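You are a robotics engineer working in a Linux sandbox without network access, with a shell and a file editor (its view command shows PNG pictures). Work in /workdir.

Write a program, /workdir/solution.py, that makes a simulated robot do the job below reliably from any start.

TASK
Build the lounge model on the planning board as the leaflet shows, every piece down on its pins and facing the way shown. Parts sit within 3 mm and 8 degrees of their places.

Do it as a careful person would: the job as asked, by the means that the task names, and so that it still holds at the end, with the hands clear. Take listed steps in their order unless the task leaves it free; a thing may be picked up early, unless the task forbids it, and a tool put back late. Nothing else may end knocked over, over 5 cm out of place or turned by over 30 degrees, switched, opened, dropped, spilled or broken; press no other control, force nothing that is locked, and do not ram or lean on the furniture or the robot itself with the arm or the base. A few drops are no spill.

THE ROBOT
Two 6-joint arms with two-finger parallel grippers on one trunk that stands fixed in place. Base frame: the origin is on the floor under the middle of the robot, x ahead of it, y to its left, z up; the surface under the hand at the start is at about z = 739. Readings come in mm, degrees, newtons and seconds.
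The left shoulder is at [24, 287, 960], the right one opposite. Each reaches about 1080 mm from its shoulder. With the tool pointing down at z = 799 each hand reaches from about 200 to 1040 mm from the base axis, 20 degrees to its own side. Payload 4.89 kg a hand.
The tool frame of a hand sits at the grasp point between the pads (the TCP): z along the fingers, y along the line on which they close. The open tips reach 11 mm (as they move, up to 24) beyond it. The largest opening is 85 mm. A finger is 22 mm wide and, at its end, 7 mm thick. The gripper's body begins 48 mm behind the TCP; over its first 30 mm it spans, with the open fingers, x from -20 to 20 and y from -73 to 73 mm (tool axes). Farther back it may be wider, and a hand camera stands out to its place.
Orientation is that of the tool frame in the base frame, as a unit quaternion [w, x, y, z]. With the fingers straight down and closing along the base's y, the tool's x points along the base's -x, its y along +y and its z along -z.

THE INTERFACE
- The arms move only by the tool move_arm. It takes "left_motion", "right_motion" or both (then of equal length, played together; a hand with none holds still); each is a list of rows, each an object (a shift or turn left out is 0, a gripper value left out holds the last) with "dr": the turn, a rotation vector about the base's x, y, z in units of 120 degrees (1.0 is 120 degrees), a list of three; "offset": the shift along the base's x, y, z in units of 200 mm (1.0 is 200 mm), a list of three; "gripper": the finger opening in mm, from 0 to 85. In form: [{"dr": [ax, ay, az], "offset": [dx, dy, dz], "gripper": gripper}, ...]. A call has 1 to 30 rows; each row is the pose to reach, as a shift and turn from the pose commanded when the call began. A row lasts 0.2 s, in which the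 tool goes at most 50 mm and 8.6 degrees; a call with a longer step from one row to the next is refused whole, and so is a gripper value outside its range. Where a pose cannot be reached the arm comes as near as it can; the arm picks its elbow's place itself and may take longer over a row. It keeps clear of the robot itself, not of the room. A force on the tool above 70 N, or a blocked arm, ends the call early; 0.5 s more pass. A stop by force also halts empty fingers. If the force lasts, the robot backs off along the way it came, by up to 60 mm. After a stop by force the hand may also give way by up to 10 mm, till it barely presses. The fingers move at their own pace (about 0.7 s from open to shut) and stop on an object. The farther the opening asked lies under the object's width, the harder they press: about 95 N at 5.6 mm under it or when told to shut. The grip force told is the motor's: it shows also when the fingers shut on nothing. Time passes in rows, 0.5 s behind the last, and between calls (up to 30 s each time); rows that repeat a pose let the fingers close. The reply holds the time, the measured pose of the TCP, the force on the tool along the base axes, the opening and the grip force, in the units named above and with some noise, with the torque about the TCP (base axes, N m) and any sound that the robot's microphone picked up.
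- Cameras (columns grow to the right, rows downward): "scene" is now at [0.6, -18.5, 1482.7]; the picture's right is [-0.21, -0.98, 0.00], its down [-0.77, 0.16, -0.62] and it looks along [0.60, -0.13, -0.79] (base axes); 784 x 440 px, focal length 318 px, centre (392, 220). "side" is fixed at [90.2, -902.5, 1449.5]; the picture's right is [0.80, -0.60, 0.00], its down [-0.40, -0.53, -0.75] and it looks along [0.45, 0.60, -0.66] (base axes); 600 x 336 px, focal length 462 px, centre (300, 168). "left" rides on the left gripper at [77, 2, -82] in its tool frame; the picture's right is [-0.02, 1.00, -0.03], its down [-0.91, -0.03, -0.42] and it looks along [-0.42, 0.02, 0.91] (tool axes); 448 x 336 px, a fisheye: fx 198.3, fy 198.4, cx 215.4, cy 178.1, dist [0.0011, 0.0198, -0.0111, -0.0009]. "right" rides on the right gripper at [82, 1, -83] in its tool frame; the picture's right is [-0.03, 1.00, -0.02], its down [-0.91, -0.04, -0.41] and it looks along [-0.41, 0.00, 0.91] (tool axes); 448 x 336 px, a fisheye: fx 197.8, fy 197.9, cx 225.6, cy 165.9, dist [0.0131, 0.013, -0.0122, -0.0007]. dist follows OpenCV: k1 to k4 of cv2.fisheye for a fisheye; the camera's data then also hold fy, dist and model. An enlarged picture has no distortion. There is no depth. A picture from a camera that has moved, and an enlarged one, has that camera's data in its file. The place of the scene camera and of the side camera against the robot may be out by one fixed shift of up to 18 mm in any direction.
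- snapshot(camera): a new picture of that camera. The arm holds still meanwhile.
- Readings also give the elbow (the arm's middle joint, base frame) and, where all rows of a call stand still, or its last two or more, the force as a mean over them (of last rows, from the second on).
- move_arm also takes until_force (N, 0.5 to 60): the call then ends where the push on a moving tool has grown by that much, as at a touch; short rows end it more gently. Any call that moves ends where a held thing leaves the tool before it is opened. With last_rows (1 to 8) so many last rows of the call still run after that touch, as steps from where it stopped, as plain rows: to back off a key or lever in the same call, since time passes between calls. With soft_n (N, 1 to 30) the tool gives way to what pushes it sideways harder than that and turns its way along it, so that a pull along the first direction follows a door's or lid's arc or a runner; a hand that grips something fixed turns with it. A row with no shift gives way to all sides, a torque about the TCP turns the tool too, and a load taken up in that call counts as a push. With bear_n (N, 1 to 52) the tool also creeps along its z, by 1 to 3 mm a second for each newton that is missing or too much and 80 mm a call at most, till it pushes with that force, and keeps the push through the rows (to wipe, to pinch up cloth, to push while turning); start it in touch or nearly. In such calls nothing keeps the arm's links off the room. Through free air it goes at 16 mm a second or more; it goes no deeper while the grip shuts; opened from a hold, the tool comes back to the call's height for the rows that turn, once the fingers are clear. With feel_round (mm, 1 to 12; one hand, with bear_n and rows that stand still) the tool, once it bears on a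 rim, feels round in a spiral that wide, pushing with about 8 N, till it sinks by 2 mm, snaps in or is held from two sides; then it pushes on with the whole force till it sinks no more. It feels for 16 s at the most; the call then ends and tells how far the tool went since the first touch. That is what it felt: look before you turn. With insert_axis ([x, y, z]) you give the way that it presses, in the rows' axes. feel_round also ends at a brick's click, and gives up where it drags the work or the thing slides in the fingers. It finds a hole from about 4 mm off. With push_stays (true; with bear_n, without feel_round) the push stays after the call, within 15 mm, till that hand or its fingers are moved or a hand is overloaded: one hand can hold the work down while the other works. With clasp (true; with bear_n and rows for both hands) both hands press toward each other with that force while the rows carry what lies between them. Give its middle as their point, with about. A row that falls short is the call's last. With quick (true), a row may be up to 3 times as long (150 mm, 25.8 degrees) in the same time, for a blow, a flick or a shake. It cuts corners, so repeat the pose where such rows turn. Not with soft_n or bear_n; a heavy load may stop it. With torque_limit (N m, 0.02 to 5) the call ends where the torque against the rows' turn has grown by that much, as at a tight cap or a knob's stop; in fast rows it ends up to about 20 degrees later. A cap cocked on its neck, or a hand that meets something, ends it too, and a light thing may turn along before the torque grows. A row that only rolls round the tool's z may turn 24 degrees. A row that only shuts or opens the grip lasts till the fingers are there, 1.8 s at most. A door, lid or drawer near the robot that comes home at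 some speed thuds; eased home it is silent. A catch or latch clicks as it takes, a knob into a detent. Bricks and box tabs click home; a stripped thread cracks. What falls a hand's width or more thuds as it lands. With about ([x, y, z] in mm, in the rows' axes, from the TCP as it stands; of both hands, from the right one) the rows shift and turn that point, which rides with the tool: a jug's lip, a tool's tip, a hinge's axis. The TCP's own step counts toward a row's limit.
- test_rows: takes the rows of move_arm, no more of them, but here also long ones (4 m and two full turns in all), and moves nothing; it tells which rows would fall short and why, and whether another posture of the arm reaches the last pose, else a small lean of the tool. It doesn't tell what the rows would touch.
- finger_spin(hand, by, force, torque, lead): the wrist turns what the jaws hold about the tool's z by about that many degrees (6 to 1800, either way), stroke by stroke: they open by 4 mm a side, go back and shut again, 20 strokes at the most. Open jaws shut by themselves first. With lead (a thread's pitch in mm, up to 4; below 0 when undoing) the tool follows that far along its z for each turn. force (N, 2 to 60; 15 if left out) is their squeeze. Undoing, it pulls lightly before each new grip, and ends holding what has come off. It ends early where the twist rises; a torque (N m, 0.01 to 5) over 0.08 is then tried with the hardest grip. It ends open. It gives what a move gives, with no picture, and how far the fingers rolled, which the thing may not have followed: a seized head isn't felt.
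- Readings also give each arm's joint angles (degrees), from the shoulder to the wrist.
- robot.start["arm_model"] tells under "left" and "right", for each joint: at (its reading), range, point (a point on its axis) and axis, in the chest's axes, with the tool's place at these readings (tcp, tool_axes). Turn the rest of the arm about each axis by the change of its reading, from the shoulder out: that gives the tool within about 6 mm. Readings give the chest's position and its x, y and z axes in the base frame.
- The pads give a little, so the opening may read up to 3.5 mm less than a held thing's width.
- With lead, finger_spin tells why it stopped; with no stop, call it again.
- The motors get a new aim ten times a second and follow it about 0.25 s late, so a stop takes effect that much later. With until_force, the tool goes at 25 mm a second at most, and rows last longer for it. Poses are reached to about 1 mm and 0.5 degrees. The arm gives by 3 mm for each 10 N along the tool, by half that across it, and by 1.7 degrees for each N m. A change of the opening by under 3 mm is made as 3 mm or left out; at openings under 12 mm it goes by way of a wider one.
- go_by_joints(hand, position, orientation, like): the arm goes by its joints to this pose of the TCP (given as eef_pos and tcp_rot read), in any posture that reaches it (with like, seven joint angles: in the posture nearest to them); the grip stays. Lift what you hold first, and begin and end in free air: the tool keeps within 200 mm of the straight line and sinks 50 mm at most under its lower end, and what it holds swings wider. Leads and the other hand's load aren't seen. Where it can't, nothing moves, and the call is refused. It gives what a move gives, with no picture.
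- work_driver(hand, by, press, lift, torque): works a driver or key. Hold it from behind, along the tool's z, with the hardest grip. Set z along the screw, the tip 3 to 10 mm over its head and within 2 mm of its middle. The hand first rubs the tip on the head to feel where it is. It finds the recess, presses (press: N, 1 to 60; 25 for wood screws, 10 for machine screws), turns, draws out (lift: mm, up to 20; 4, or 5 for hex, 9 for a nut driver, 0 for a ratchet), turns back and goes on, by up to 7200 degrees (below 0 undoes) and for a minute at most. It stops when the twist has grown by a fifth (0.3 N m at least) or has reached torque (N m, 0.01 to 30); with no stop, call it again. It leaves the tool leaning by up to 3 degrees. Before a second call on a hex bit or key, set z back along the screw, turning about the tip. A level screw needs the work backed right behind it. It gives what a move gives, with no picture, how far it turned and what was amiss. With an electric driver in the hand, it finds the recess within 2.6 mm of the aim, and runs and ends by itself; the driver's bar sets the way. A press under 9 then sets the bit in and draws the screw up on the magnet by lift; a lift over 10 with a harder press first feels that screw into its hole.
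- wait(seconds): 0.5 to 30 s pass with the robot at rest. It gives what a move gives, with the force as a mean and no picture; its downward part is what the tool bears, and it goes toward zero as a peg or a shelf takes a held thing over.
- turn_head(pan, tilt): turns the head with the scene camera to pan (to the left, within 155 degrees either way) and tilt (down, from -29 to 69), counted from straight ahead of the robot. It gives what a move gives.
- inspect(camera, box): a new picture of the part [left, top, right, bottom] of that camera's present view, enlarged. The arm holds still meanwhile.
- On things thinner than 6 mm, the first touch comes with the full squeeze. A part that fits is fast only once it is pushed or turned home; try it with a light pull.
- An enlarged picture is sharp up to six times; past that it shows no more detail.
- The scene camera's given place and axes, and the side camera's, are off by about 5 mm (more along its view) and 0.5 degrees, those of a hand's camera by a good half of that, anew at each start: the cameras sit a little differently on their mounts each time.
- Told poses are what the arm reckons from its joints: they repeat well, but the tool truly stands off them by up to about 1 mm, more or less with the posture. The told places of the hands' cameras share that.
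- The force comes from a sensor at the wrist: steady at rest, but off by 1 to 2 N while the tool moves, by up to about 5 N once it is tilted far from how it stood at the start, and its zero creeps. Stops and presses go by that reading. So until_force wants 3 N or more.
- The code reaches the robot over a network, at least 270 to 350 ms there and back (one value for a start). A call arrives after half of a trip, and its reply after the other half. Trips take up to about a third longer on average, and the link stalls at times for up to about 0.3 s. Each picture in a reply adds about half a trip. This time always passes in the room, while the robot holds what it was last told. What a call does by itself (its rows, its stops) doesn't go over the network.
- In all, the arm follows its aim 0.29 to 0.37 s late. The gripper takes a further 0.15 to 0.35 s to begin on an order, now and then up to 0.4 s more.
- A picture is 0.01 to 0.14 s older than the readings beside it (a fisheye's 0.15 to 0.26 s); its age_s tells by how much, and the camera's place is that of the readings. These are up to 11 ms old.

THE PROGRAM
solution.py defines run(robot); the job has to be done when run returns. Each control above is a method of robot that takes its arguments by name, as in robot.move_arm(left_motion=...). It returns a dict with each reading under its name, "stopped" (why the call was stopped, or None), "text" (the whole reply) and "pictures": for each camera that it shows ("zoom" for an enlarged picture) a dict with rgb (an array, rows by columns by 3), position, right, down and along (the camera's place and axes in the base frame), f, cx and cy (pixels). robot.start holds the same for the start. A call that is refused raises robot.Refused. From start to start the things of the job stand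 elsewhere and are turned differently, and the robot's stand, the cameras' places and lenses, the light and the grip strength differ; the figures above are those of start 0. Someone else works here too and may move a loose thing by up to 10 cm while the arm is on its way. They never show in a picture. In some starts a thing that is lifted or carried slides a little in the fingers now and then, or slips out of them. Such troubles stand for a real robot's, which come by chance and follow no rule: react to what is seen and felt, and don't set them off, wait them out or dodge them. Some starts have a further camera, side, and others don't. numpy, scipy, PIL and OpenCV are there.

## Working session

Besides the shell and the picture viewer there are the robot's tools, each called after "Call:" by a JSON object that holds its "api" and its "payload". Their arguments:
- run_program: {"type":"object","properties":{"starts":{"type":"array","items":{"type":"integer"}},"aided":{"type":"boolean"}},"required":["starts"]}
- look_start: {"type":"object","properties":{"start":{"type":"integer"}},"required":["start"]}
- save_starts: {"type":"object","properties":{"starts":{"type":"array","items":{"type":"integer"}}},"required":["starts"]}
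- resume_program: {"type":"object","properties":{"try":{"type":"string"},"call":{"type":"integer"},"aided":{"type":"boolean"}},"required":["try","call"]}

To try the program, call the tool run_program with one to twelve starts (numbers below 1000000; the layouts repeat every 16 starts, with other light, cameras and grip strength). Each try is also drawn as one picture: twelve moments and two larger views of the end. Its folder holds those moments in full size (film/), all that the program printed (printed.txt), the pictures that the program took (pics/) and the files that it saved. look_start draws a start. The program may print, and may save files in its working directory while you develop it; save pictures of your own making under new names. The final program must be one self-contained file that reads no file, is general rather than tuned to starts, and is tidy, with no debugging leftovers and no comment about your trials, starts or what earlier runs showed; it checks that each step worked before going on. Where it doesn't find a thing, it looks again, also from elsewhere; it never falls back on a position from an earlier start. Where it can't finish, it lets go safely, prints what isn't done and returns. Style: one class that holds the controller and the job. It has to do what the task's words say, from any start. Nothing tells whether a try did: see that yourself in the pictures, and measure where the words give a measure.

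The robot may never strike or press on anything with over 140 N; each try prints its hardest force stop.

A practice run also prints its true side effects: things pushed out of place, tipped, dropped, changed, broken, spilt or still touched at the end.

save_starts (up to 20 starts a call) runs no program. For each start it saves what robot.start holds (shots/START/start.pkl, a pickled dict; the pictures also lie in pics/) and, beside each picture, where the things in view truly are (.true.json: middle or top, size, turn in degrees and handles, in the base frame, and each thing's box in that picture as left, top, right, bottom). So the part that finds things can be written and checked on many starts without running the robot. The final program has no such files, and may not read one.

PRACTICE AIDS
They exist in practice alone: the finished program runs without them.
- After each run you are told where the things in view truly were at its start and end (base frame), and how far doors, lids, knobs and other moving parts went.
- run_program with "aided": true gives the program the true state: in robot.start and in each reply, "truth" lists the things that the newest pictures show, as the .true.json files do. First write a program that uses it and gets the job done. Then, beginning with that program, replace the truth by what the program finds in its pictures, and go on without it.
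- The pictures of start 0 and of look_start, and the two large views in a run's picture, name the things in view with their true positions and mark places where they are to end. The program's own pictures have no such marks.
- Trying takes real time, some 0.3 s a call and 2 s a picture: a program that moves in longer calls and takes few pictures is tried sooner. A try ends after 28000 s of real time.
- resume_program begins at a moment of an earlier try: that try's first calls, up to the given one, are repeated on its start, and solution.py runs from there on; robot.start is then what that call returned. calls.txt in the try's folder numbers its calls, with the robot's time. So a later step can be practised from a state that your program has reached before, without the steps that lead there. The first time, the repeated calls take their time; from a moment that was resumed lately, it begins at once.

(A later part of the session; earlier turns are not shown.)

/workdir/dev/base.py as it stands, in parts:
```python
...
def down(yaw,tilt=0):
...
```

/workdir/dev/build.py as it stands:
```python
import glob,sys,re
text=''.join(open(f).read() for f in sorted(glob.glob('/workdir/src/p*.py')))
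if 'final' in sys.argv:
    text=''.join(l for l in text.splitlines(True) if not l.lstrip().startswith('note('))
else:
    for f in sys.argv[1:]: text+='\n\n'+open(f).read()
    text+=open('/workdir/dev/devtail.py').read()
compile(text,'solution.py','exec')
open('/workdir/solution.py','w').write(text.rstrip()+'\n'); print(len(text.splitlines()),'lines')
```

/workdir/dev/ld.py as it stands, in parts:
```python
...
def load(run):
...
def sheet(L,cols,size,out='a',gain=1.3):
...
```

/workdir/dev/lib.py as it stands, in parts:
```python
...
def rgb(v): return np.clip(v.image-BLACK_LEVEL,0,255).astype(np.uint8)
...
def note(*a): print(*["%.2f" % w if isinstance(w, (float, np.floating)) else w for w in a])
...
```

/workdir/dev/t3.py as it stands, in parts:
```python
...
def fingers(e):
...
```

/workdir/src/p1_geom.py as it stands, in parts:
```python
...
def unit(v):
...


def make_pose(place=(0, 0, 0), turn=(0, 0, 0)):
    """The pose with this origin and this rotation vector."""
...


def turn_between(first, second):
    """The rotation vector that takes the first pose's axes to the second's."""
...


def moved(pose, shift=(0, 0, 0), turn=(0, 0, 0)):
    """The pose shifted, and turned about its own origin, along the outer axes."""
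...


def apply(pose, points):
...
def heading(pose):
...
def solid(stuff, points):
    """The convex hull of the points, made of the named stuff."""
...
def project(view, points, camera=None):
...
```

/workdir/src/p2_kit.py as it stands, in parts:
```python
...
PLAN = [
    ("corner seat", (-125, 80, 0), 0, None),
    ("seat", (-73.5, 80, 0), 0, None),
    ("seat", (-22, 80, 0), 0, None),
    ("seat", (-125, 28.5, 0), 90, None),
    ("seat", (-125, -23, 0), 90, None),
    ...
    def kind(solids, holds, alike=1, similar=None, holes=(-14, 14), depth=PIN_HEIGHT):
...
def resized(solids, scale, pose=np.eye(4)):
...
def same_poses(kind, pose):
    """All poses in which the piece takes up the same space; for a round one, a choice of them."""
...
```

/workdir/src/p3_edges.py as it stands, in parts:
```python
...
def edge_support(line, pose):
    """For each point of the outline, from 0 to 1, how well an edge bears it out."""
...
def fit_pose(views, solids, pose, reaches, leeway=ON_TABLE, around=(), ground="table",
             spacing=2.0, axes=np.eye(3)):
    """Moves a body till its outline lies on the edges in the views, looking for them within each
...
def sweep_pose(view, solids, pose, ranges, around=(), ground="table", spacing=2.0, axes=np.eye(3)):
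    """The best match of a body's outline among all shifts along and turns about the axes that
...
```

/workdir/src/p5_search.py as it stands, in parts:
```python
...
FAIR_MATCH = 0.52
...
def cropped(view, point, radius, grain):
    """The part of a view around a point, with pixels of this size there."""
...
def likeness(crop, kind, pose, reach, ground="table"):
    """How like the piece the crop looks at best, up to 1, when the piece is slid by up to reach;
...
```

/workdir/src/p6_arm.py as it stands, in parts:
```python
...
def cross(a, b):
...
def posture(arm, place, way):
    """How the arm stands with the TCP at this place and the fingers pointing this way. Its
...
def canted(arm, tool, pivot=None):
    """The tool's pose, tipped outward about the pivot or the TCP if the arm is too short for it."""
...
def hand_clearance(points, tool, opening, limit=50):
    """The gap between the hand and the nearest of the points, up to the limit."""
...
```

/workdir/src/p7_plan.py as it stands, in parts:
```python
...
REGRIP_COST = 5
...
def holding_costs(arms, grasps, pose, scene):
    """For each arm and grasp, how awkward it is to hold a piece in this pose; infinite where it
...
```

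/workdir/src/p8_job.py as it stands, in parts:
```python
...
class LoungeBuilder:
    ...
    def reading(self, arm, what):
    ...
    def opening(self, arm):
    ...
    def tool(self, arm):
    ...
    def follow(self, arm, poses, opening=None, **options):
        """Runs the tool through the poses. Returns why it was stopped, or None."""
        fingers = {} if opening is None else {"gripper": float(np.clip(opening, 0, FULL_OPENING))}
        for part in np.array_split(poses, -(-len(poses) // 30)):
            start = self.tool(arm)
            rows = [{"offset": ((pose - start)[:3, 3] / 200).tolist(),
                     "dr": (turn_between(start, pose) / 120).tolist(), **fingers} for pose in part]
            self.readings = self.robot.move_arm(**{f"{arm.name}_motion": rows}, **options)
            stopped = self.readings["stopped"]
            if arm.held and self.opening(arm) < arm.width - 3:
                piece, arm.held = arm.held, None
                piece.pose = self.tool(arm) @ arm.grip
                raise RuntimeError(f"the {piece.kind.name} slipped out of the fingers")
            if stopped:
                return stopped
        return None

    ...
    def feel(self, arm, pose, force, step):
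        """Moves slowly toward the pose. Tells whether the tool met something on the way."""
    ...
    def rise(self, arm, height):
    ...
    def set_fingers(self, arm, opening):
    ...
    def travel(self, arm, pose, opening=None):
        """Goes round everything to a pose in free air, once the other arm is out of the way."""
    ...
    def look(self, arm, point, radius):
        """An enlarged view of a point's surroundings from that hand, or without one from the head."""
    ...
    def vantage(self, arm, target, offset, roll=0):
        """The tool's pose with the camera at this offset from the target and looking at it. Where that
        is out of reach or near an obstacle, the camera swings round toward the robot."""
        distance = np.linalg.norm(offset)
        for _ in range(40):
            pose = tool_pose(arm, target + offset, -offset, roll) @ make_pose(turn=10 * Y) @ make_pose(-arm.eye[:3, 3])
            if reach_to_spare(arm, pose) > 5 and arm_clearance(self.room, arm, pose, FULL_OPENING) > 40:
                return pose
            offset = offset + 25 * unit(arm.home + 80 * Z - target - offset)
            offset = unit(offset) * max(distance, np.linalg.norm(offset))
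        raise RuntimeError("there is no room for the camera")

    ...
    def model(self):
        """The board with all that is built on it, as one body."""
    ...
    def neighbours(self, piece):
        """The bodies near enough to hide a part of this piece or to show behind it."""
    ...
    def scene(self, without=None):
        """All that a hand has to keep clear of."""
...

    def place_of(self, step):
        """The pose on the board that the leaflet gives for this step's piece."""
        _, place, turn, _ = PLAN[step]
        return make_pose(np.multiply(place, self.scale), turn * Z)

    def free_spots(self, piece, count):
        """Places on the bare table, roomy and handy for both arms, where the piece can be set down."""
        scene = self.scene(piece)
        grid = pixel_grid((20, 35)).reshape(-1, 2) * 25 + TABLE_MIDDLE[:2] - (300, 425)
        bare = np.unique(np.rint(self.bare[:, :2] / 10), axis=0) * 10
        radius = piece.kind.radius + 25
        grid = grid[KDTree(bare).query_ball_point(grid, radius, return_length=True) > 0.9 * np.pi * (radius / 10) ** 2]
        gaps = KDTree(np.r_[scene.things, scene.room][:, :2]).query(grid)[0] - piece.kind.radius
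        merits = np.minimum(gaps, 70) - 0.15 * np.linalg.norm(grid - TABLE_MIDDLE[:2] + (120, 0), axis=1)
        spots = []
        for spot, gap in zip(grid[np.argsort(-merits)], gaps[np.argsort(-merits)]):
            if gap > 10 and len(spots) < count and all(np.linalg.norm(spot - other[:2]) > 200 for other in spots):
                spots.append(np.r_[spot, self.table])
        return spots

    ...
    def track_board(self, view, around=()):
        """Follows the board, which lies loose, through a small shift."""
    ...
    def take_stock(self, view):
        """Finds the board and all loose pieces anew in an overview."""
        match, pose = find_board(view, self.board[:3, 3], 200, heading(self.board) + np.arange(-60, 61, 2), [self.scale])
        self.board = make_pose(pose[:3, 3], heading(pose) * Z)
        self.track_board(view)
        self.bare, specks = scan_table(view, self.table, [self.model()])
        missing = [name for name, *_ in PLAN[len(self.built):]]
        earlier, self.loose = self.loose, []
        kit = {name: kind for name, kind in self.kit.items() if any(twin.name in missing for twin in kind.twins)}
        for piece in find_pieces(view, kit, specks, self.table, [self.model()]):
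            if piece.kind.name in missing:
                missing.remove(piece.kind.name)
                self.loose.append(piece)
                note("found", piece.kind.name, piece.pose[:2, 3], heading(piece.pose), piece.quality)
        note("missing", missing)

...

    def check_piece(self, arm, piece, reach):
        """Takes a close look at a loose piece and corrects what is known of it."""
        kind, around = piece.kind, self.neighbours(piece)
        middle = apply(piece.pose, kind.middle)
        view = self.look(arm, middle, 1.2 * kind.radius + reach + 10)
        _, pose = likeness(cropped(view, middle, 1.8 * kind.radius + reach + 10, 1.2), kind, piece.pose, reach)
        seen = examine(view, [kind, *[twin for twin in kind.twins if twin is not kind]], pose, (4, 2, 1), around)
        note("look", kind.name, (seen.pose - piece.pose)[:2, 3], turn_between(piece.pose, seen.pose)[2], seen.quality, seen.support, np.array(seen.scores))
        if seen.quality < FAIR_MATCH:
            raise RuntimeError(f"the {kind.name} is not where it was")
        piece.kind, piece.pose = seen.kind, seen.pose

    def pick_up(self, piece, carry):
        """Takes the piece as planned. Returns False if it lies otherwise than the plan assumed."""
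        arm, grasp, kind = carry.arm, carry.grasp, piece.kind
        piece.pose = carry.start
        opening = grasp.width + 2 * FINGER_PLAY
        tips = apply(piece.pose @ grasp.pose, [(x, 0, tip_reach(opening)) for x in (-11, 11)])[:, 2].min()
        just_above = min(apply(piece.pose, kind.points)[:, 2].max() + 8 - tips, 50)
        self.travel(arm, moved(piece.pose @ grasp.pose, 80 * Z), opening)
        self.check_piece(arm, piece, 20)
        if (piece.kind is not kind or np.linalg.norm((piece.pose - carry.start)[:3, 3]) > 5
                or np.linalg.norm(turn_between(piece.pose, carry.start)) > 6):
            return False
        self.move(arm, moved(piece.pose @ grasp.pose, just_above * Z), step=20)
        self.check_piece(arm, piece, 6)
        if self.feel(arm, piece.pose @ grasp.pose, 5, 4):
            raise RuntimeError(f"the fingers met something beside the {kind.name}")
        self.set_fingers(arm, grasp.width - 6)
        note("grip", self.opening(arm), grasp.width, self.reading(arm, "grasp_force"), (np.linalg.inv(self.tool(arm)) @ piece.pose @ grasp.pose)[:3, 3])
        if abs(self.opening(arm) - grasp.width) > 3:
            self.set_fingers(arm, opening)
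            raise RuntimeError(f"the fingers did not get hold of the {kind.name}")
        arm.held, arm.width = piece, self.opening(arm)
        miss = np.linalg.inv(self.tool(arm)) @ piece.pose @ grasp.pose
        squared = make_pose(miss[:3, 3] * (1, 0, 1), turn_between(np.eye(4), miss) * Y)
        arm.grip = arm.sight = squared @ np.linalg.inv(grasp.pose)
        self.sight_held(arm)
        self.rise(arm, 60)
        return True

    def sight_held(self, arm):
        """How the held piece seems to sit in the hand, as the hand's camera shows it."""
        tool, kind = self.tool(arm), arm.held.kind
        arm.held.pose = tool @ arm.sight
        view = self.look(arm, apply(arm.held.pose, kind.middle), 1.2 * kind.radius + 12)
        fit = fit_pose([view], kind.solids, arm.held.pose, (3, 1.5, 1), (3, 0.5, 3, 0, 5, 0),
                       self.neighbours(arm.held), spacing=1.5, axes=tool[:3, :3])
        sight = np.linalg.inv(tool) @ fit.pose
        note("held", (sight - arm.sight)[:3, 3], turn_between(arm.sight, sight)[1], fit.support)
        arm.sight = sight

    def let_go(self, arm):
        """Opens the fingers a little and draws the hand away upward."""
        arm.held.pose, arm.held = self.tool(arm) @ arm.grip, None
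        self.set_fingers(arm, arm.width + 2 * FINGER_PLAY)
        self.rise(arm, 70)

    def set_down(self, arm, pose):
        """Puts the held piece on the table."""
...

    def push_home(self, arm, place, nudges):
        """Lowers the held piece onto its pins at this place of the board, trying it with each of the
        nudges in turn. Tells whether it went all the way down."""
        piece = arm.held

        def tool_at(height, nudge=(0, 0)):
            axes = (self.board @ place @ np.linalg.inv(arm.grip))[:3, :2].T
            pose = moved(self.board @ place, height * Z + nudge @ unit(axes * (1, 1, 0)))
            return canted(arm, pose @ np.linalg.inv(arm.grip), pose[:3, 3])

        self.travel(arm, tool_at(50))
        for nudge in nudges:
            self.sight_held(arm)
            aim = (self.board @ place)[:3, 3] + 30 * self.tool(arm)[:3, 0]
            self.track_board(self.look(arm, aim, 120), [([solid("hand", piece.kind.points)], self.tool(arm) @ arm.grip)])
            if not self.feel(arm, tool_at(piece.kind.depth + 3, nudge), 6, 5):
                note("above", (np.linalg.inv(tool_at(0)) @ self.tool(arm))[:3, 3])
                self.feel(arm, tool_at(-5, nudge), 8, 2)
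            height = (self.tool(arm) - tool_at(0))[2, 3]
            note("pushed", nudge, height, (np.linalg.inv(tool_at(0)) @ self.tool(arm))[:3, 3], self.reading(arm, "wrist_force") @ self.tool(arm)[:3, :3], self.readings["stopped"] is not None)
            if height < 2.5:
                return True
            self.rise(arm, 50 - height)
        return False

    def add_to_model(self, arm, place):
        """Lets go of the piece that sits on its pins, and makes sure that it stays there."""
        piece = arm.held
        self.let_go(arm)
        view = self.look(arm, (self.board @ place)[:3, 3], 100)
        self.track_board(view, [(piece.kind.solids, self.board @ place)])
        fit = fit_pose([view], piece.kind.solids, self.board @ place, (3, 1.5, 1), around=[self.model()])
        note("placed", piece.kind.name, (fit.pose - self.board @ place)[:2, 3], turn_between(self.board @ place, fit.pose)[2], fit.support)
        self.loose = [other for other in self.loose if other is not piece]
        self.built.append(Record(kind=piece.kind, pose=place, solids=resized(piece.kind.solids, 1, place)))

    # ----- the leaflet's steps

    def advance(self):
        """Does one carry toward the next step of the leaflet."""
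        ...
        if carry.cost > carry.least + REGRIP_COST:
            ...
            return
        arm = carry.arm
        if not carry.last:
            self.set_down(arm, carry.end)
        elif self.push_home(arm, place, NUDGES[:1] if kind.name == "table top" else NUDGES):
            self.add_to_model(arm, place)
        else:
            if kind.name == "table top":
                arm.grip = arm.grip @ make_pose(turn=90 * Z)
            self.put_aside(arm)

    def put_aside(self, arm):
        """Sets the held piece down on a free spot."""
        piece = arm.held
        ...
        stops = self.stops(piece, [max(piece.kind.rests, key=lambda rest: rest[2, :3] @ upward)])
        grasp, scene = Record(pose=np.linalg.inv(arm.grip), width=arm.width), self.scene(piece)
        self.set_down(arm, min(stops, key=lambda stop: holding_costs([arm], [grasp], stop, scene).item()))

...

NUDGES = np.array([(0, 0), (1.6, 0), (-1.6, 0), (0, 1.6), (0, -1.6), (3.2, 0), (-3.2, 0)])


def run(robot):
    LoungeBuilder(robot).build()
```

```bash
cd /workdir/dev; cat > t9.py <<'E'
from lib import *
S=[]
show=[int(a) for a in sys.argv[2:]]
out=[]
for h in pickle.load(open(f'/tmp/held{sys.argv[1]}.pkl','rb')):
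    if show and h.n not in show: continue
    if h.height is None and not show: continue
    p0=h.tool@make_pose(12*Z); ax=h.tool[:3,:3]
    body=resized(h.kind.solids,1,np.linalg.inv(p0)@h.tool@h.grip)
    p=sweep_pose(h.view,body,p0,(0,np.arange(-1,1.1,.5),np.arange(-3,12.1,.5),0,np.arange(-12,13,3),0),h.around,spacing=1.5,axes=ax)
    f=fit_pose([h.view],body,p,(1.5,1),(0,.5,2,0,3,0),h.around,spacing=1.5,axes=ax)
    f0=fit_pose([h.view],body,p0,(1.5,1),(0.1,.5,.1,0,.1,0),h.around,spacing=1.5,axes=ax)
    d=lambda q:np.r_[((q-p0)[:3,3]@ax)[2],turn_between(p0,q)@ax[:,1]]
    out.append('%d %-8s %s %.2f/%.2f h%4.1f'%(h.n,h.kind.name[-8:],d(f.pose),f.support,f0.support,h.height or 0))
    im=rgb(h.view).copy()
    for u,s in zip(project(h.view,apply(f.pose,f.lines[0].points)),edge_support(f.lines[0],f.pose)): cv2.circle(im,(int(u[0]*16),int(u[1]*16)),14,(0,255,0) if s>.3 else (255,0,0),-1,cv2.LINE_AA,4)
    S.append(im)
k=(len(out)+1)//2
for a,b in zip(out[:k],out[k:]+['']): print('%-52s| %s'%(a,b))
if show: sheet(S,3,448,gain=1.1)
E
export OMP_NUM_THREADS=1 OPENBLAS_NUM_THREADS=1; for s in 128 129 133 136; do python3 t9.py $s; echo; done
```

```text
92 ner seat [  0.15  -1.18] 0.96/0.96 h-0.1         | 318 armrest  [  0.63  -0.80] 0.98/0.98 h-0.0
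108 seat     [  0.83  -1.04] 0.97/0.96 h 0.2        | 350 backrest [ -1.16   4.33] 0.64/0.58 h-0.3
124 seat     [ -0.13  -0.85] 0.97/0.97 h-0.1        | 366 backrest [  0.17  -2.27] 0.68/0.68 h 3.1
140 seat     [ -0.09  -0.30] 0.97/0.98 h-0.3        | 371 backrest [  3.99  -2.00] 0.83/0.22 h 3.1
185 seat     [ -0.72  -1.17] 0.85/0.90 h-0.2        | 376 backrest [  3.52  -1.97] 0.79/0.33 h 9.1
202 armrest  [  0.29  -0.73] 1.00/1.00 h 3.6        | 381 backrest [  4.47  -2.01] 0.78/0.23 h 7.1
207 armrest  [  3.93  -1.22] 1.00/0.77 h 3.8        | 386 backrest [  4.05  -2.00] 0.78/0.24 h 8.8
212 armrest  [  3.80  -1.88] 1.00/0.79 h15.3        | 391 backrest [  3.98  -2.14] 0.76/0.27 h 8.9
217 armrest  [  3.61  -0.99] 0.98/0.79 h 3.2        | 396 backrest [  3.52  -2.27] 0.78/0.28 h 8.9
222 armrest  [  3.58  -1.20] 0.87/0.65 h14.7        | 415 backrest [  0.20  -2.26] 0.69/0.70 h-0.2
227 armrest  [  3.32  -1.12] 1.00/0.78 h14.7        | 431 backrest [ -0.19  -1.35] 0.91/0.94 h-0.4
232 armrest  [  3.25  -0.75] 0.98/0.79 h14.7        | 447 backrest [  1.61  -3.55] 0.99/0.99 h-0.2
252 armrest  [  2.48  -0.23] 1.00/0.80 h 1.9        | 463 backrest [  1.02  -5.60] 0.64/0.72 h-0.2
269 armrest  [  4.29  -1.02] 0.99/0.56 h 3.8        | 480 le frame [ -0.76   1.10] 0.89/0.90 h-0.2
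274 armrest  [  4.64  -0.66] 0.98/0.57 h 3.6        | 498 able top [  0.08  -0.87] 0.95/0.95 h-0.2
279 armrest  [  3.92  -1.03] 0.98/0.76 h15.4        | 514 pouffe   [  0.63  -3.54] 0.80/0.79 h 0.1
284 armrest  [  3.97  -0.43] 0.98/0.58 h 3.5        | 531 ideboard [  0.07   0.42] 0.87/0.86 h-0.1
289 armrest  [  3.97  -0.48] 0.98/0.52 h15.1        | 547 armchair [  2.87  -3.94] 0.81/0.68 h 9.4
294 armrest  [  4.14  -0.64] 0.98/0.50 h15.1        | 552 armchair [  2.75  -2.49] 0.81/0.69 h 2.3
299 armrest  [  3.57  -0.83] 0.95/0.64 h15.4        | 

92 ner seat [ -0.79   1.11] 0.75/0.93 h 0.0         | 269 backrest [ -0.67  -5.08] 0.65/0.71 h-0.1
120 seat     [  0.77  -0.29] 0.93/0.92 h 0.0        | 299 backrest [  0.89  -1.60] 0.97/0.95 h-0.0
136 seat     [  0.25   0.99] 0.90/0.91 h 0.2        | 316 le frame [  0.48  -0.11] 0.94/0.92 h 0.0
153 seat     [ -2.54  -1.98] 0.54/0.62 h-0.2        | 333 able top [  0.75  -0.88] 0.98/1.00 h 0.2
170 seat     [ -1.29  -1.22] 0.81/0.92 h 0.1        | 350 pouffe   [ -0.18   3.57] 0.93/0.93 h 0.2
186 armrest  [  1.24  -0.34] 0.92/0.95 h 0.1        | 369 ideboard [  0.88   0.34] 0.75/0.75 h 0.4
203 armrest  [  1.16  -1.87] 0.96/0.97 h 0.1        | 386 armchair [  0.82   0.31] 0.87/0.99 h 0.2
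220 backrest [  1.96  -0.44] 0.75/0.68 h-0.0        | 402 mp stand [ -0.23   0.14] 1.00/1.00 h-0.2
236 backrest [  0.18  -0.08] 0.86/0.86 h 0.2        | 418 mp shade [ -0.58   4.33] 0.63/0.61 h 0.2
253 backrest [  1.12  -1.43] 0.99/0.96 h 0.2        | 

92 ner seat [ -0.29  -0.22] 0.93/0.94 h 0.2         | 281 armrest  [  0.56   0.30] 0.98/0.98 h 0.1
108 seat     [ -0.77  -0.08] 0.87/0.88 h 6.9        | 297 backrest [  0.97   3.21] 0.97/0.74 h 3.5
113 seat     [  5.64  -1.09] 0.88/0.12 h 6.9        | 302 backrest [  0.62   3.31] 0.99/0.72 h 8.9
118 seat     [  5.76  -1.10] 0.82/0.14 h14.2        | 307 backrest [  1.14   2.61] 0.97/0.72 h 3.1
122 seat     [  6.13  -1.13] 0.89/0.15 h12.1        | 312 backrest [  0.41   2.63] 0.98/0.73 h 3.2
127 seat     [  5.60  -0.76] 0.80/0.14 h 6.4        | 317 backrest [  0.86   2.46] 0.98/0.73 h 7.9
132 seat     [  6.07  -0.45] 0.87/0.16 h24.5        | 322 backrest [  0.84   1.90] 0.94/0.71 h 8.0
136 seat     [  5.92  -0.13] 0.85/0.16 h13.9        | 327 backrest [  1.23   1.35] 0.97/0.63 h 2.6
154 seat     [ -0.26   0.18] 0.87/0.87 h-0.2        | 347 backrest [ -0.14  -0.74] 0.70/0.70 h-0.2
170 seat     [ -0.84   0.30] 0.90/0.94 h-0.1        | 363 backrest [  0.42  -1.47] 1.00/0.95 h-0.2
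186 seat     [  0.82  -1.35] 0.90/0.92 h 0.1        | 392 backrest [  1.47  -2.28] 0.92/0.91 h 0.3
202 seat     [  1.09  -1.39] 0.75/0.78 h 7.0        | 408 backrest [  1.20  -2.17] 0.85/0.86 h-0.0
207 seat     [  6.84  -7.10] 0.60/0.08 h24.9        | 438 backrest [  0.70  -1.53] 0.96/0.95 h 0.2
211 seat     [  7.71  -5.61] 0.72/0.05 h 6.7        | 454 le frame [  0.02   0.59] 0.63/0.67 h-0.3
216 seat     [  6.98  -2.91] 0.68/0.08 h13.8        | 470 able top [  0.63  -1.02] 0.99/0.99 h-0.3
220 seat     [  7.54  -6.78] 0.58/0.06 h11.6        | 486 pouffe   [  0.37  -3.34] 0.85/0.85 h 0.0
225 seat     [  7.07  -8.39] 0.54/0.07 h24.5        | 503 ideboard [  2.21  -1.47] 0.83/0.72 h 0.1
229 seat     [  6.29  -5.69] 0.65/0.07 h13.6        | 519 armchair [  0.57  -2.87] 0.87/0.95 h 0.2
247 seat     [ -1.24  -0.97] 0.78/0.77 h-0.3        | 535 mp stand [  0.12  -0.72] 0.89/0.86 h 0.3
265 armrest  [  0.77  -0.86] 0.89/0.89 h 0.2        | 551 mp shade [ -1.85   2.42] 0.49/0.47 h-1.9

92 ner seat [ -0.37   0.04] 0.92/0.92 h 0.1         | 274 backrest [  0.69  -1.38] 0.70/0.67 h-0.4
108 seat     [ -0.43   0.08] 0.88/0.88 h 0.3        | 291 le frame [  0.47   0.75] 0.82/0.82 h 0.2
124 seat     [ -0.37   0.07] 0.76/0.79 h 0.0        | 307 able top [  0.21  -0.85] 0.97/0.96 h 5.7
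141 seat     [ -0.29  -0.19] 0.78/0.78 h-0.1        | 326 able top [  0.86  -1.71] 0.91/1.00 h-0.2
158 seat     [ -0.48  -0.50] 0.96/0.96 h-0.1        | 343 pouffe   [ -0.11  -1.59] 1.00/1.00 h 0.1
176 armrest  [ -0.20   0.72] 0.95/0.97 h 0.0        | 359 ideboard [  0.59   0.11] 0.68/0.68 h 6.6
192 armrest  [ -0.14  -0.71] 1.00/1.00 h-0.2        | 364 ideboard [  1.31  -0.06] 0.79/0.72 h 0.7
209 backrest [ -0.27  -1.80] 0.67/0.68 h-0.2        | 380 armchair [  0.23  -1.65] 1.00/0.98 h-0.2
225 backrest [ -0.25  -0.20] 0.99/0.99 h 0.1        | 396 mp stand [ -0.90   0.03] 0.93/0.92 h-0.2
241 backrest [  0.52  -0.74] 0.99/0.99 h 0.2        | 412 mp shade [ -1.08   2.32] 0.81/0.78 h-0.0
258 backrest [ -0.97  -2.22] 0.61/0.62 h-0.2        | 
```

```bash
cd /workdir; for s in 128 129 133 136; do grep " placed " runs/010_start$s/notes.txt | sed 's/[][]//g' | awk '{n=NF; printf "%s:%.1f/%.1f/%s  ", substr($(n-4),1,5), sqrt($(n-3)^2+$(n-2)^2), $(n-1), $n}'; echo; echo; done; grep -h "look" runs/010_start1{29,33,36}/notes.txt | sed 's/[][]/|/g' | awk -F'|' '{split($1,a," "); split($3,b," "); k=a[3] a[4]; if(!(k in m)||b[2]<m[k]) {m2[k]=m[k]; m[k]=b[2]}} END{for(k in m) print k,m[k],m2[k]}'; grep -h "look sideb" runs/010*/notes.txt
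```

```text
seat:0.3/-0.1/0.83  seat:0.0/0.1/0.92  seat:0.2/0.1/0.95  seat:0.3/0.3/0.77  seat:0.3/0.5/0.83  armre:0.4/-0.1/0.71  armre:0.1/0.4/0.71  backr:0.1/0.3/0.88  backr:0.3/0.2/0.95  backr:0.9/-0.1/1.00  backr:0.5/0.0/0.95  backr:0.9/-0.3/0.88  frame:0.3/0.1/0.91  top:0.7/-0.3/1.00  pouff:0.5/-2.0/0.60  sideb:0.1/0.3/0.74  armch:1.5/-0.2/0.90  

seat:0.4/-0.5/0.76  seat:0.3/0.2/0.68  seat:0.5/0.0/0.71  seat:0.2/-0.3/0.90  seat:0.3/-0.1/0.65  armre:0.5/-2.7/0.58  armre:0.5/-0.1/0.64  backr:0.8/0.1/0.89  backr:0.4/0.1/0.96  backr:0.4/0.3/1.00  backr:0.6/-0.5/0.83  backr:1.1/1.1/0.76  frame:0.1/-0.2/0.79  top:0.2/0.1/1.00  pouff:0.1/1.3/0.83  sideb:0.4/-0.2/0.55  armch:0.2/-0.2/0.84  stand:1.1/5.8/0.94  shade:1.2/2.1/0.95  

seat:0.2/0.1/0.80  seat:0.3/-0.2/0.71  seat:0.7/-0.1/0.71  seat:0.3/0.1/0.86  seat:0.2/0.0/0.96  armre:0.4/-0.2/0.65  armre:0.7/0.1/0.62  backr:0.6/-0.1/0.76  backr:0.0/0.1/0.96  backr:0.5/-0.1/0.86  backr:0.8/-0.1/0.76  backr:0.3/-0.4/0.93  frame:0.4/-0.1/0.63  top:0.5/0.2/1.00  pouff:0.2/0.2/0.98  sideb:0.3/0.0/0.80  armch:0.8/-0.5/0.79  stand:1.2/8.4/0.87  shade:1.0/-5.5/0.79  

seat:0.4/-0.4/0.86  seat:0.2/-0.1/0.76  seat:0.2/-0.1/0.96  seat:0.5/0.0/0.87  seat:0.7/-0.2/0.62  armre:0.3/-0.1/0.63  armre:0.5/0.8/0.68  backr:0.1/-0.0/0.69  backr:0.5/-0.2/0.91  backr:0.8/-0.2/0.87  backr:0.7/0.6/0.78  backr:1.2/0.3/0.63  frame:0.2/-0.0/0.69  top:0.8/0.1/1.00  pouff:0.7/-0.1/0.73  sideb:0.8/0.1/0.70  armch:0.5/0.4/0.99  stand:0.9/-4.5/0.95  shade:0.8/-3.8/1.00  

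lampshade 0.76 0.81
tabletop 0.75 
backrest 0.13 0.66
armrest 0.72 0.76
lampstand 0.82 0.84
pouffe 0.71 0.74
tableframe 0.75 0.78
seat 0.00 0.83
cornerseat 0.59 0.69
cornerbackrest 0.66 0.67
armchair 0.58 0.59
sideboard 0.65 0.69
523 look sideboard [1.17 0.93] 0.30 0.77 0.98 [0.64 0.63]
525 look sideboard [ 0.12 -0.08] 0.20 0.71 0.87 [0.61 0.59]
359 look sideboard [ 4.75 -2.07] -0.03 0.81 0.95 [0.71 0.63]
361 look sideboard [-0.16  0.08] -0.10 0.81 0.93 [0.72 0.63]
363 look sideboard [-0.14 -0.27] 0.05 0.77 0.97 [0.64 0.59]
495 look sideboard [ 1.72 -1.06] 0.02 0.69 0.78 [0.64 0.55]
497 look sideboard [0.31 0.4 ] 0.19 0.70 0.85 [0.61 0.54]
351 look sideboard [-0.52  1.28] -0.80 0.72 0.78 [0.67 0.63]
353 look sideboard [-0.4  -0.06] 0.05 0.65 0.66 [0.65 0.63]
```

```bash
cd /workdir && cat > dev/ed.py <<'E'
def sub(f,old,new,count=1):
    p=[x for x in __import__('glob').glob(f'/workdir/src/{f}*.py')][0]; s=open(p).read()
    assert s.count(old)>=1,('missing',old[:70]); assert count!=1 or s.count(old)==1,('several',old[:70])
    open(p,'w').write(s.replace(old,new))
def redef(f,name,new):
    import re
    p=[x for x in __import__('glob').glob(f'/workdir/src/{f}*.py')][0]; s=open(p).read()
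    m=re.search(r'^( *)def %s\(.*\n(?:(?:\1 .*)?\n)*'%name,s,re.M); assert m,name
    old=m.group(0); tail=old[len(old.rstrip('\n')):]
    open(p,'w').write(s[:m.start()]+(new.strip('\n')+tail if new.strip() else '')+s[m.end():])
E
cd dev && python3 - <<'E'
from ed import *
redef('p5','examine','''
def examine(view, kinds, pose, reaches, around=(), ground="table", lead=0.0):
    """Fits a piece to the view and tells from its details which of these kinds of the same outline
    it is and which way it faces. The quality of the match goes up to 1. The lead tells how clearly
    the choice won; the one passed in counts for the first kind in the given pose."""
    kind = kinds[0]
    shows_turn = kind.alike or abs(pose[2, 2]) < 0.9
    fit = fit_pose([view], kind.shape, pose, reaches, (20, 20, 0, 0, 0, 20 if shows_turn else 0), around, ground)
    crop = cropped(view, apply(fit.pose, kind.middle), 1.4 * kind.radius + 10, 1.0)
    choices = [(other, fit.pose @ make_pose(turn=turn * Z))
               for other in kinds for turn in range(0, 360 // (kind.alike or 1), 360 // (kind.similar or 1))]
    scores = np.array([likeness(crop, *choice, 1.5, ground)[0] for choice in choices] + [0])
    quality = 0.6 * scores.max() + 0.4 * fit.support
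    scores[0] += lead
    kind, pose = choices[scores[:-1].argmax()]
    return Record(kind=kind, pose=pose, quality=quality, lead=np.ptp(np.sort(scores)[-2:]))
''')
redef('p6','arm_clearance','''
def link_clearance(points, arm, tool, limit=50):
    """The gap between the arm's links and the nearest of the points, up to the limit."""
    for start, end, radius in posture(arm, tool[:3, 3], tool[:3, 2]).links:
        near = points[points[:, 2] > min(start[2], end[2]) - radius - limit] - start
        share = np.clip(near @ (end - start) / np.sum((end - start) ** 2), 0, 1)
        limit = (np.linalg.norm(near - share[:, None] * (end - start), axis=1) - radius).min(initial=limit)
    return limit


def arm_clearance(points, arm, tool, opening, limit=50):
    return hand_clearance(points, tool, opening, link_clearance(points, arm, tool, limit))
''')
sub('p8','''            if arm.held and self.opening(arm) < arm.width - 3:
                piece, arm.held = arm.held, None
                piece.pose = self.tool(arm) @ arm.grip
                raise RuntimeError(f"the {piece.kind.name} slipped out of the fingers")
''','''            if piece := arm.held:
                piece.pose = self.tool(arm) @ arm.grip
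                if self.opening(arm) < 2.5 or "left the tool" in str(stopped):
                    arm.held = None
                    raise RuntimeError(f"the {piece.kind.name} slipped out of the fingers")
''')
redef('p8','check_piece','''
    def check_piece(self, arm, piece, reach):
        """Takes a close look at a loose piece and corrects what is known of it."""
        kind, around = piece.kind, self.neighbours(piece)
        middle = apply(piece.pose, kind.middle)
        view = self.look(arm, middle, 1.2 * kind.radius + reach + 10)
        _, pose = likeness(cropped(view, middle, 1.8 * kind.radius + reach + 10, 1.2), kind, piece.pose, reach)
        twins = [twin for twin in kind.twins if twin is not kind and twin.name in self.still_to_build()]
        seen = examine(view, [kind, *twins], pose, (4, 2, 1), around, lead=piece.lead)
        note("look", kind.name, (seen.pose - piece.pose)[:2, 3], turn_between(piece.pose, seen.pose)[2], seen.quality, piece.lead, seen.lead)
        if seen.quality < FAIR_MATCH - 0.07:
            raise RuntimeError(f"the {kind.name} is not where it was")
        piece.kind, piece.pose, piece.lead = seen.kind, seen.pose, seen.lead
''')
sub('p8','''    def place_of(self, step):''','''    def still_to_build(self):
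        return [name for name, *_ in PLAN[len(self.built):]]

    def place_of(self, step):''')
sub('p8','missing = [name for name, *_ in PLAN[len(self.built):]]\n        earlier, self.loose = self.loose, []','missing, self.loose = self.still_to_build(), []')
sub('p8','heading(piece.pose), piece.quality)','heading(piece.pose), piece.quality, piece.lead)')
sub('p8','self.set_fingers(arm, grasp.width - 6)','self.set_fingers(arm, 0)')
sub('p8','if abs(self.opening(arm) - grasp.width) > 3:','if not -4 < self.opening(arm) - grasp.width < 3:')
sub('p8','''        arm.grip = arm.sight = squared @ np.linalg.inv(grasp.pose)
        self.sight_held(arm)
''','''        arm.grip = squared @ np.linalg.inv(grasp.pose)
''')
redef('p8','sight_held','''
    def sight_held(self, arm):
        """The held piece's pose as the hand's camera shows it; it may have slid down in the fingers."""
        piece, pads = arm.held, self.tool(arm) @ make_pose(12 * Z)
        view = self.look(arm, apply(piece.pose, piece.kind.middle), 1.2 * piece.kind.radius + 14)
        level = unit(cross(pads[:3, 1], -Z))
        setting = dict(around=self.neighbours(piece), spacing=1.5,
                       axes=np.array([level, pads[:3, 1], cross(level, pads[:3, 1])]).T)
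        solids = resized(piece.kind.solids, 1, np.linalg.inv(pads) @ piece.pose)
        slides = ((-1, 0, 1), (-0.7, 0, 0.7), np.arange(-3, 14, 0.5), 0, range(-12, 13, 3), 0)
        fit = fit_pose([view], solids, sweep_pose(view, solids, pads, slides, **setting), (1.5, 1),
                       (0.2, 0.5, 2, 0, 3, 0), **setting)
        note("held", (fit.pose - pads)[:3, 3] @ setting["axes"], turn_between(pads, fit.pose) @ pads[:3, 1], fit.support)
        if fit.support < 0.35:
            raise RuntimeError(f"the {piece.kind.name} has turned in the fingers")
        return fit.pose @ np.linalg.inv(pads) @ piece.pose
''')
redef('p8','push_home','''
    def push_home(self, arm, place, nudge):
        """Lowers the held piece onto its pins at this place of the board, aiming off by the nudge
        along the tool's axes. Tells whether it went all the way down."""
        piece, depth = arm.held, arm.held.kind.depth

        def tool_at(height):
            axes = (self.board @ place @ np.linalg.inv(arm.grip))[:3, :2].T
            pose = moved(self.board @ place, height * Z + nudge @ unit(axes * (1, 1, 0)))
            return canted(arm, pose @ np.linalg.inv(arm.grip), pose[:3, 3])

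        self.travel(arm, tool_at(50))
        view = self.look(arm, (self.board @ place)[:3, 3] + 30 * self.tool(arm)[:3, 0], 120)
        self.track_board(view, [([solid("hand", piece.kind.points)], piece.pose)])
        touched = self.feel(arm, tool_at(depth + 3), 6, 5) or self.feel(arm, tool_at(-6), 8, 2)
        height = (piece.pose - self.board @ place)[2, 3]
        note("pushed", nudge, height, (np.linalg.inv(tool_at(0)) @ self.tool(arm))[:3, 3], self.reading(arm, "wrist_force") @ self.tool(arm)[:3, :3], touched)
        if touched and (height < 0.5 * depth or (self.sight_held(arm) - self.board @ place)[2, 3] < 0.4 * depth):
            return True
        self.rise(arm, 50 - height)
        return False
''')
redef('p8','add_to_model','''
    def add_to_model(self, arm, place):
        """Lets go of the piece that sits on its pins, and makes sure that it stays there."""
        piece = arm.held
        self.let_go(arm)
        view = self.look(arm, apply(piece.pose, piece.kind.middle), 100)
        self.track_board(view, [(piece.kind.solids, self.board @ place)])
        fit = fit_pose([view], piece.kind.solids, self.board @ place, (3, 1.5, 1), (9, 9, 0, 0, 0, 0), [self.model()])
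        note("placed", piece.kind.name, (fit.pose - self.board @ place)[:2, 3], fit.support)
        if np.linalg.norm((fit.pose - self.board @ place)[:3, 3]) > 2.6 or fit.support < 0.4:
            raise RuntimeError(f"the {piece.kind.name} does not sit in its place")
        self.loose = [other for other in self.loose if other is not piece]
        self.built.append(Record(kind=piece.kind, pose=place, solids=resized(piece.kind.solids, 1, place)))
''')
sub('p8','''        arm = carry.arm
        if not carry.last:
            self.set_down(arm, carry.end)
        elif self.push_home(arm, place, NUDGES[:1] if kind.name == "table top" else NUDGES):
            self.add_to_model(arm, place)
        else:
            if kind.name == "table top":
                arm.grip = arm.grip @ make_pose(turn=90 * Z)
            self.put_aside(arm)
''','''        if carry.last:
            self.fit_in(carry.arm, place)
        else:
            self.set_down(carry.arm, carry.end)

    def awkwardness(self, arm, pose, scene):
        """How awkward it is to hold the held piece in this pose."""
        return holding_costs([arm], [Record(pose=np.linalg.inv(arm.grip), width=arm.width)], pose, scene).item()

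    def fit_in(self, arm, place):
        """Tries the held piece on its pins till it goes down; if it will not, it is put aside.
        The table top does not show which way its holes lie, so it is tried crosswise too."""
        crosswise = make_pose(turn=90 * Z)
        places, blind = [place], arm.held.kind.name == "table top"
        if blind:
            others = same_poses(arm.held.kind, place @ crosswise)
            costs = [self.awkwardness(arm, self.board @ other, self.scene(arm.held)) for other in others]
            if min(costs) < 2 * REGRIP_COST:
                places.append(others[np.argmin(costs)])
        for nudge, place in itertools.product(NUDGES, places):
            if self.push_home(arm, place, nudge):
                return self.add_to_model(arm, place)
        if blind:
            arm.grip = arm.grip @ crosswise
        return self.put_aside(arm)
''')
sub('p8','''        grasp, scene = Record(pose=np.linalg.inv(arm.grip), width=arm.width), self.scene(piece)
        self.set_down(arm, min(stops, key=lambda stop: holding_costs([arm], [grasp], stop, scene).item()))''','''        scene = self.scene(piece)
        self.set_down(arm, min(stops, key=lambda stop: self.awkwardness(arm, stop, scene)))''')
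sub('p8','''NUDGES = np.array([(0, 0), (1.6, 0), (-1.6, 0), (0, 1.6), (0, -1.6), (3.2, 0), (-3.2, 0)])


''','')
sub('p8','''the job


class''','''the job

NUDGES = np.array([(0, 0), (1.5, 0), (-1.5, 0), (0, 1.5), (0, -1.5)])  # tried in turn where a piece misses its pins


class''')
E
cd .. && python3 dev/build.py
```

```text
1552 lines
```

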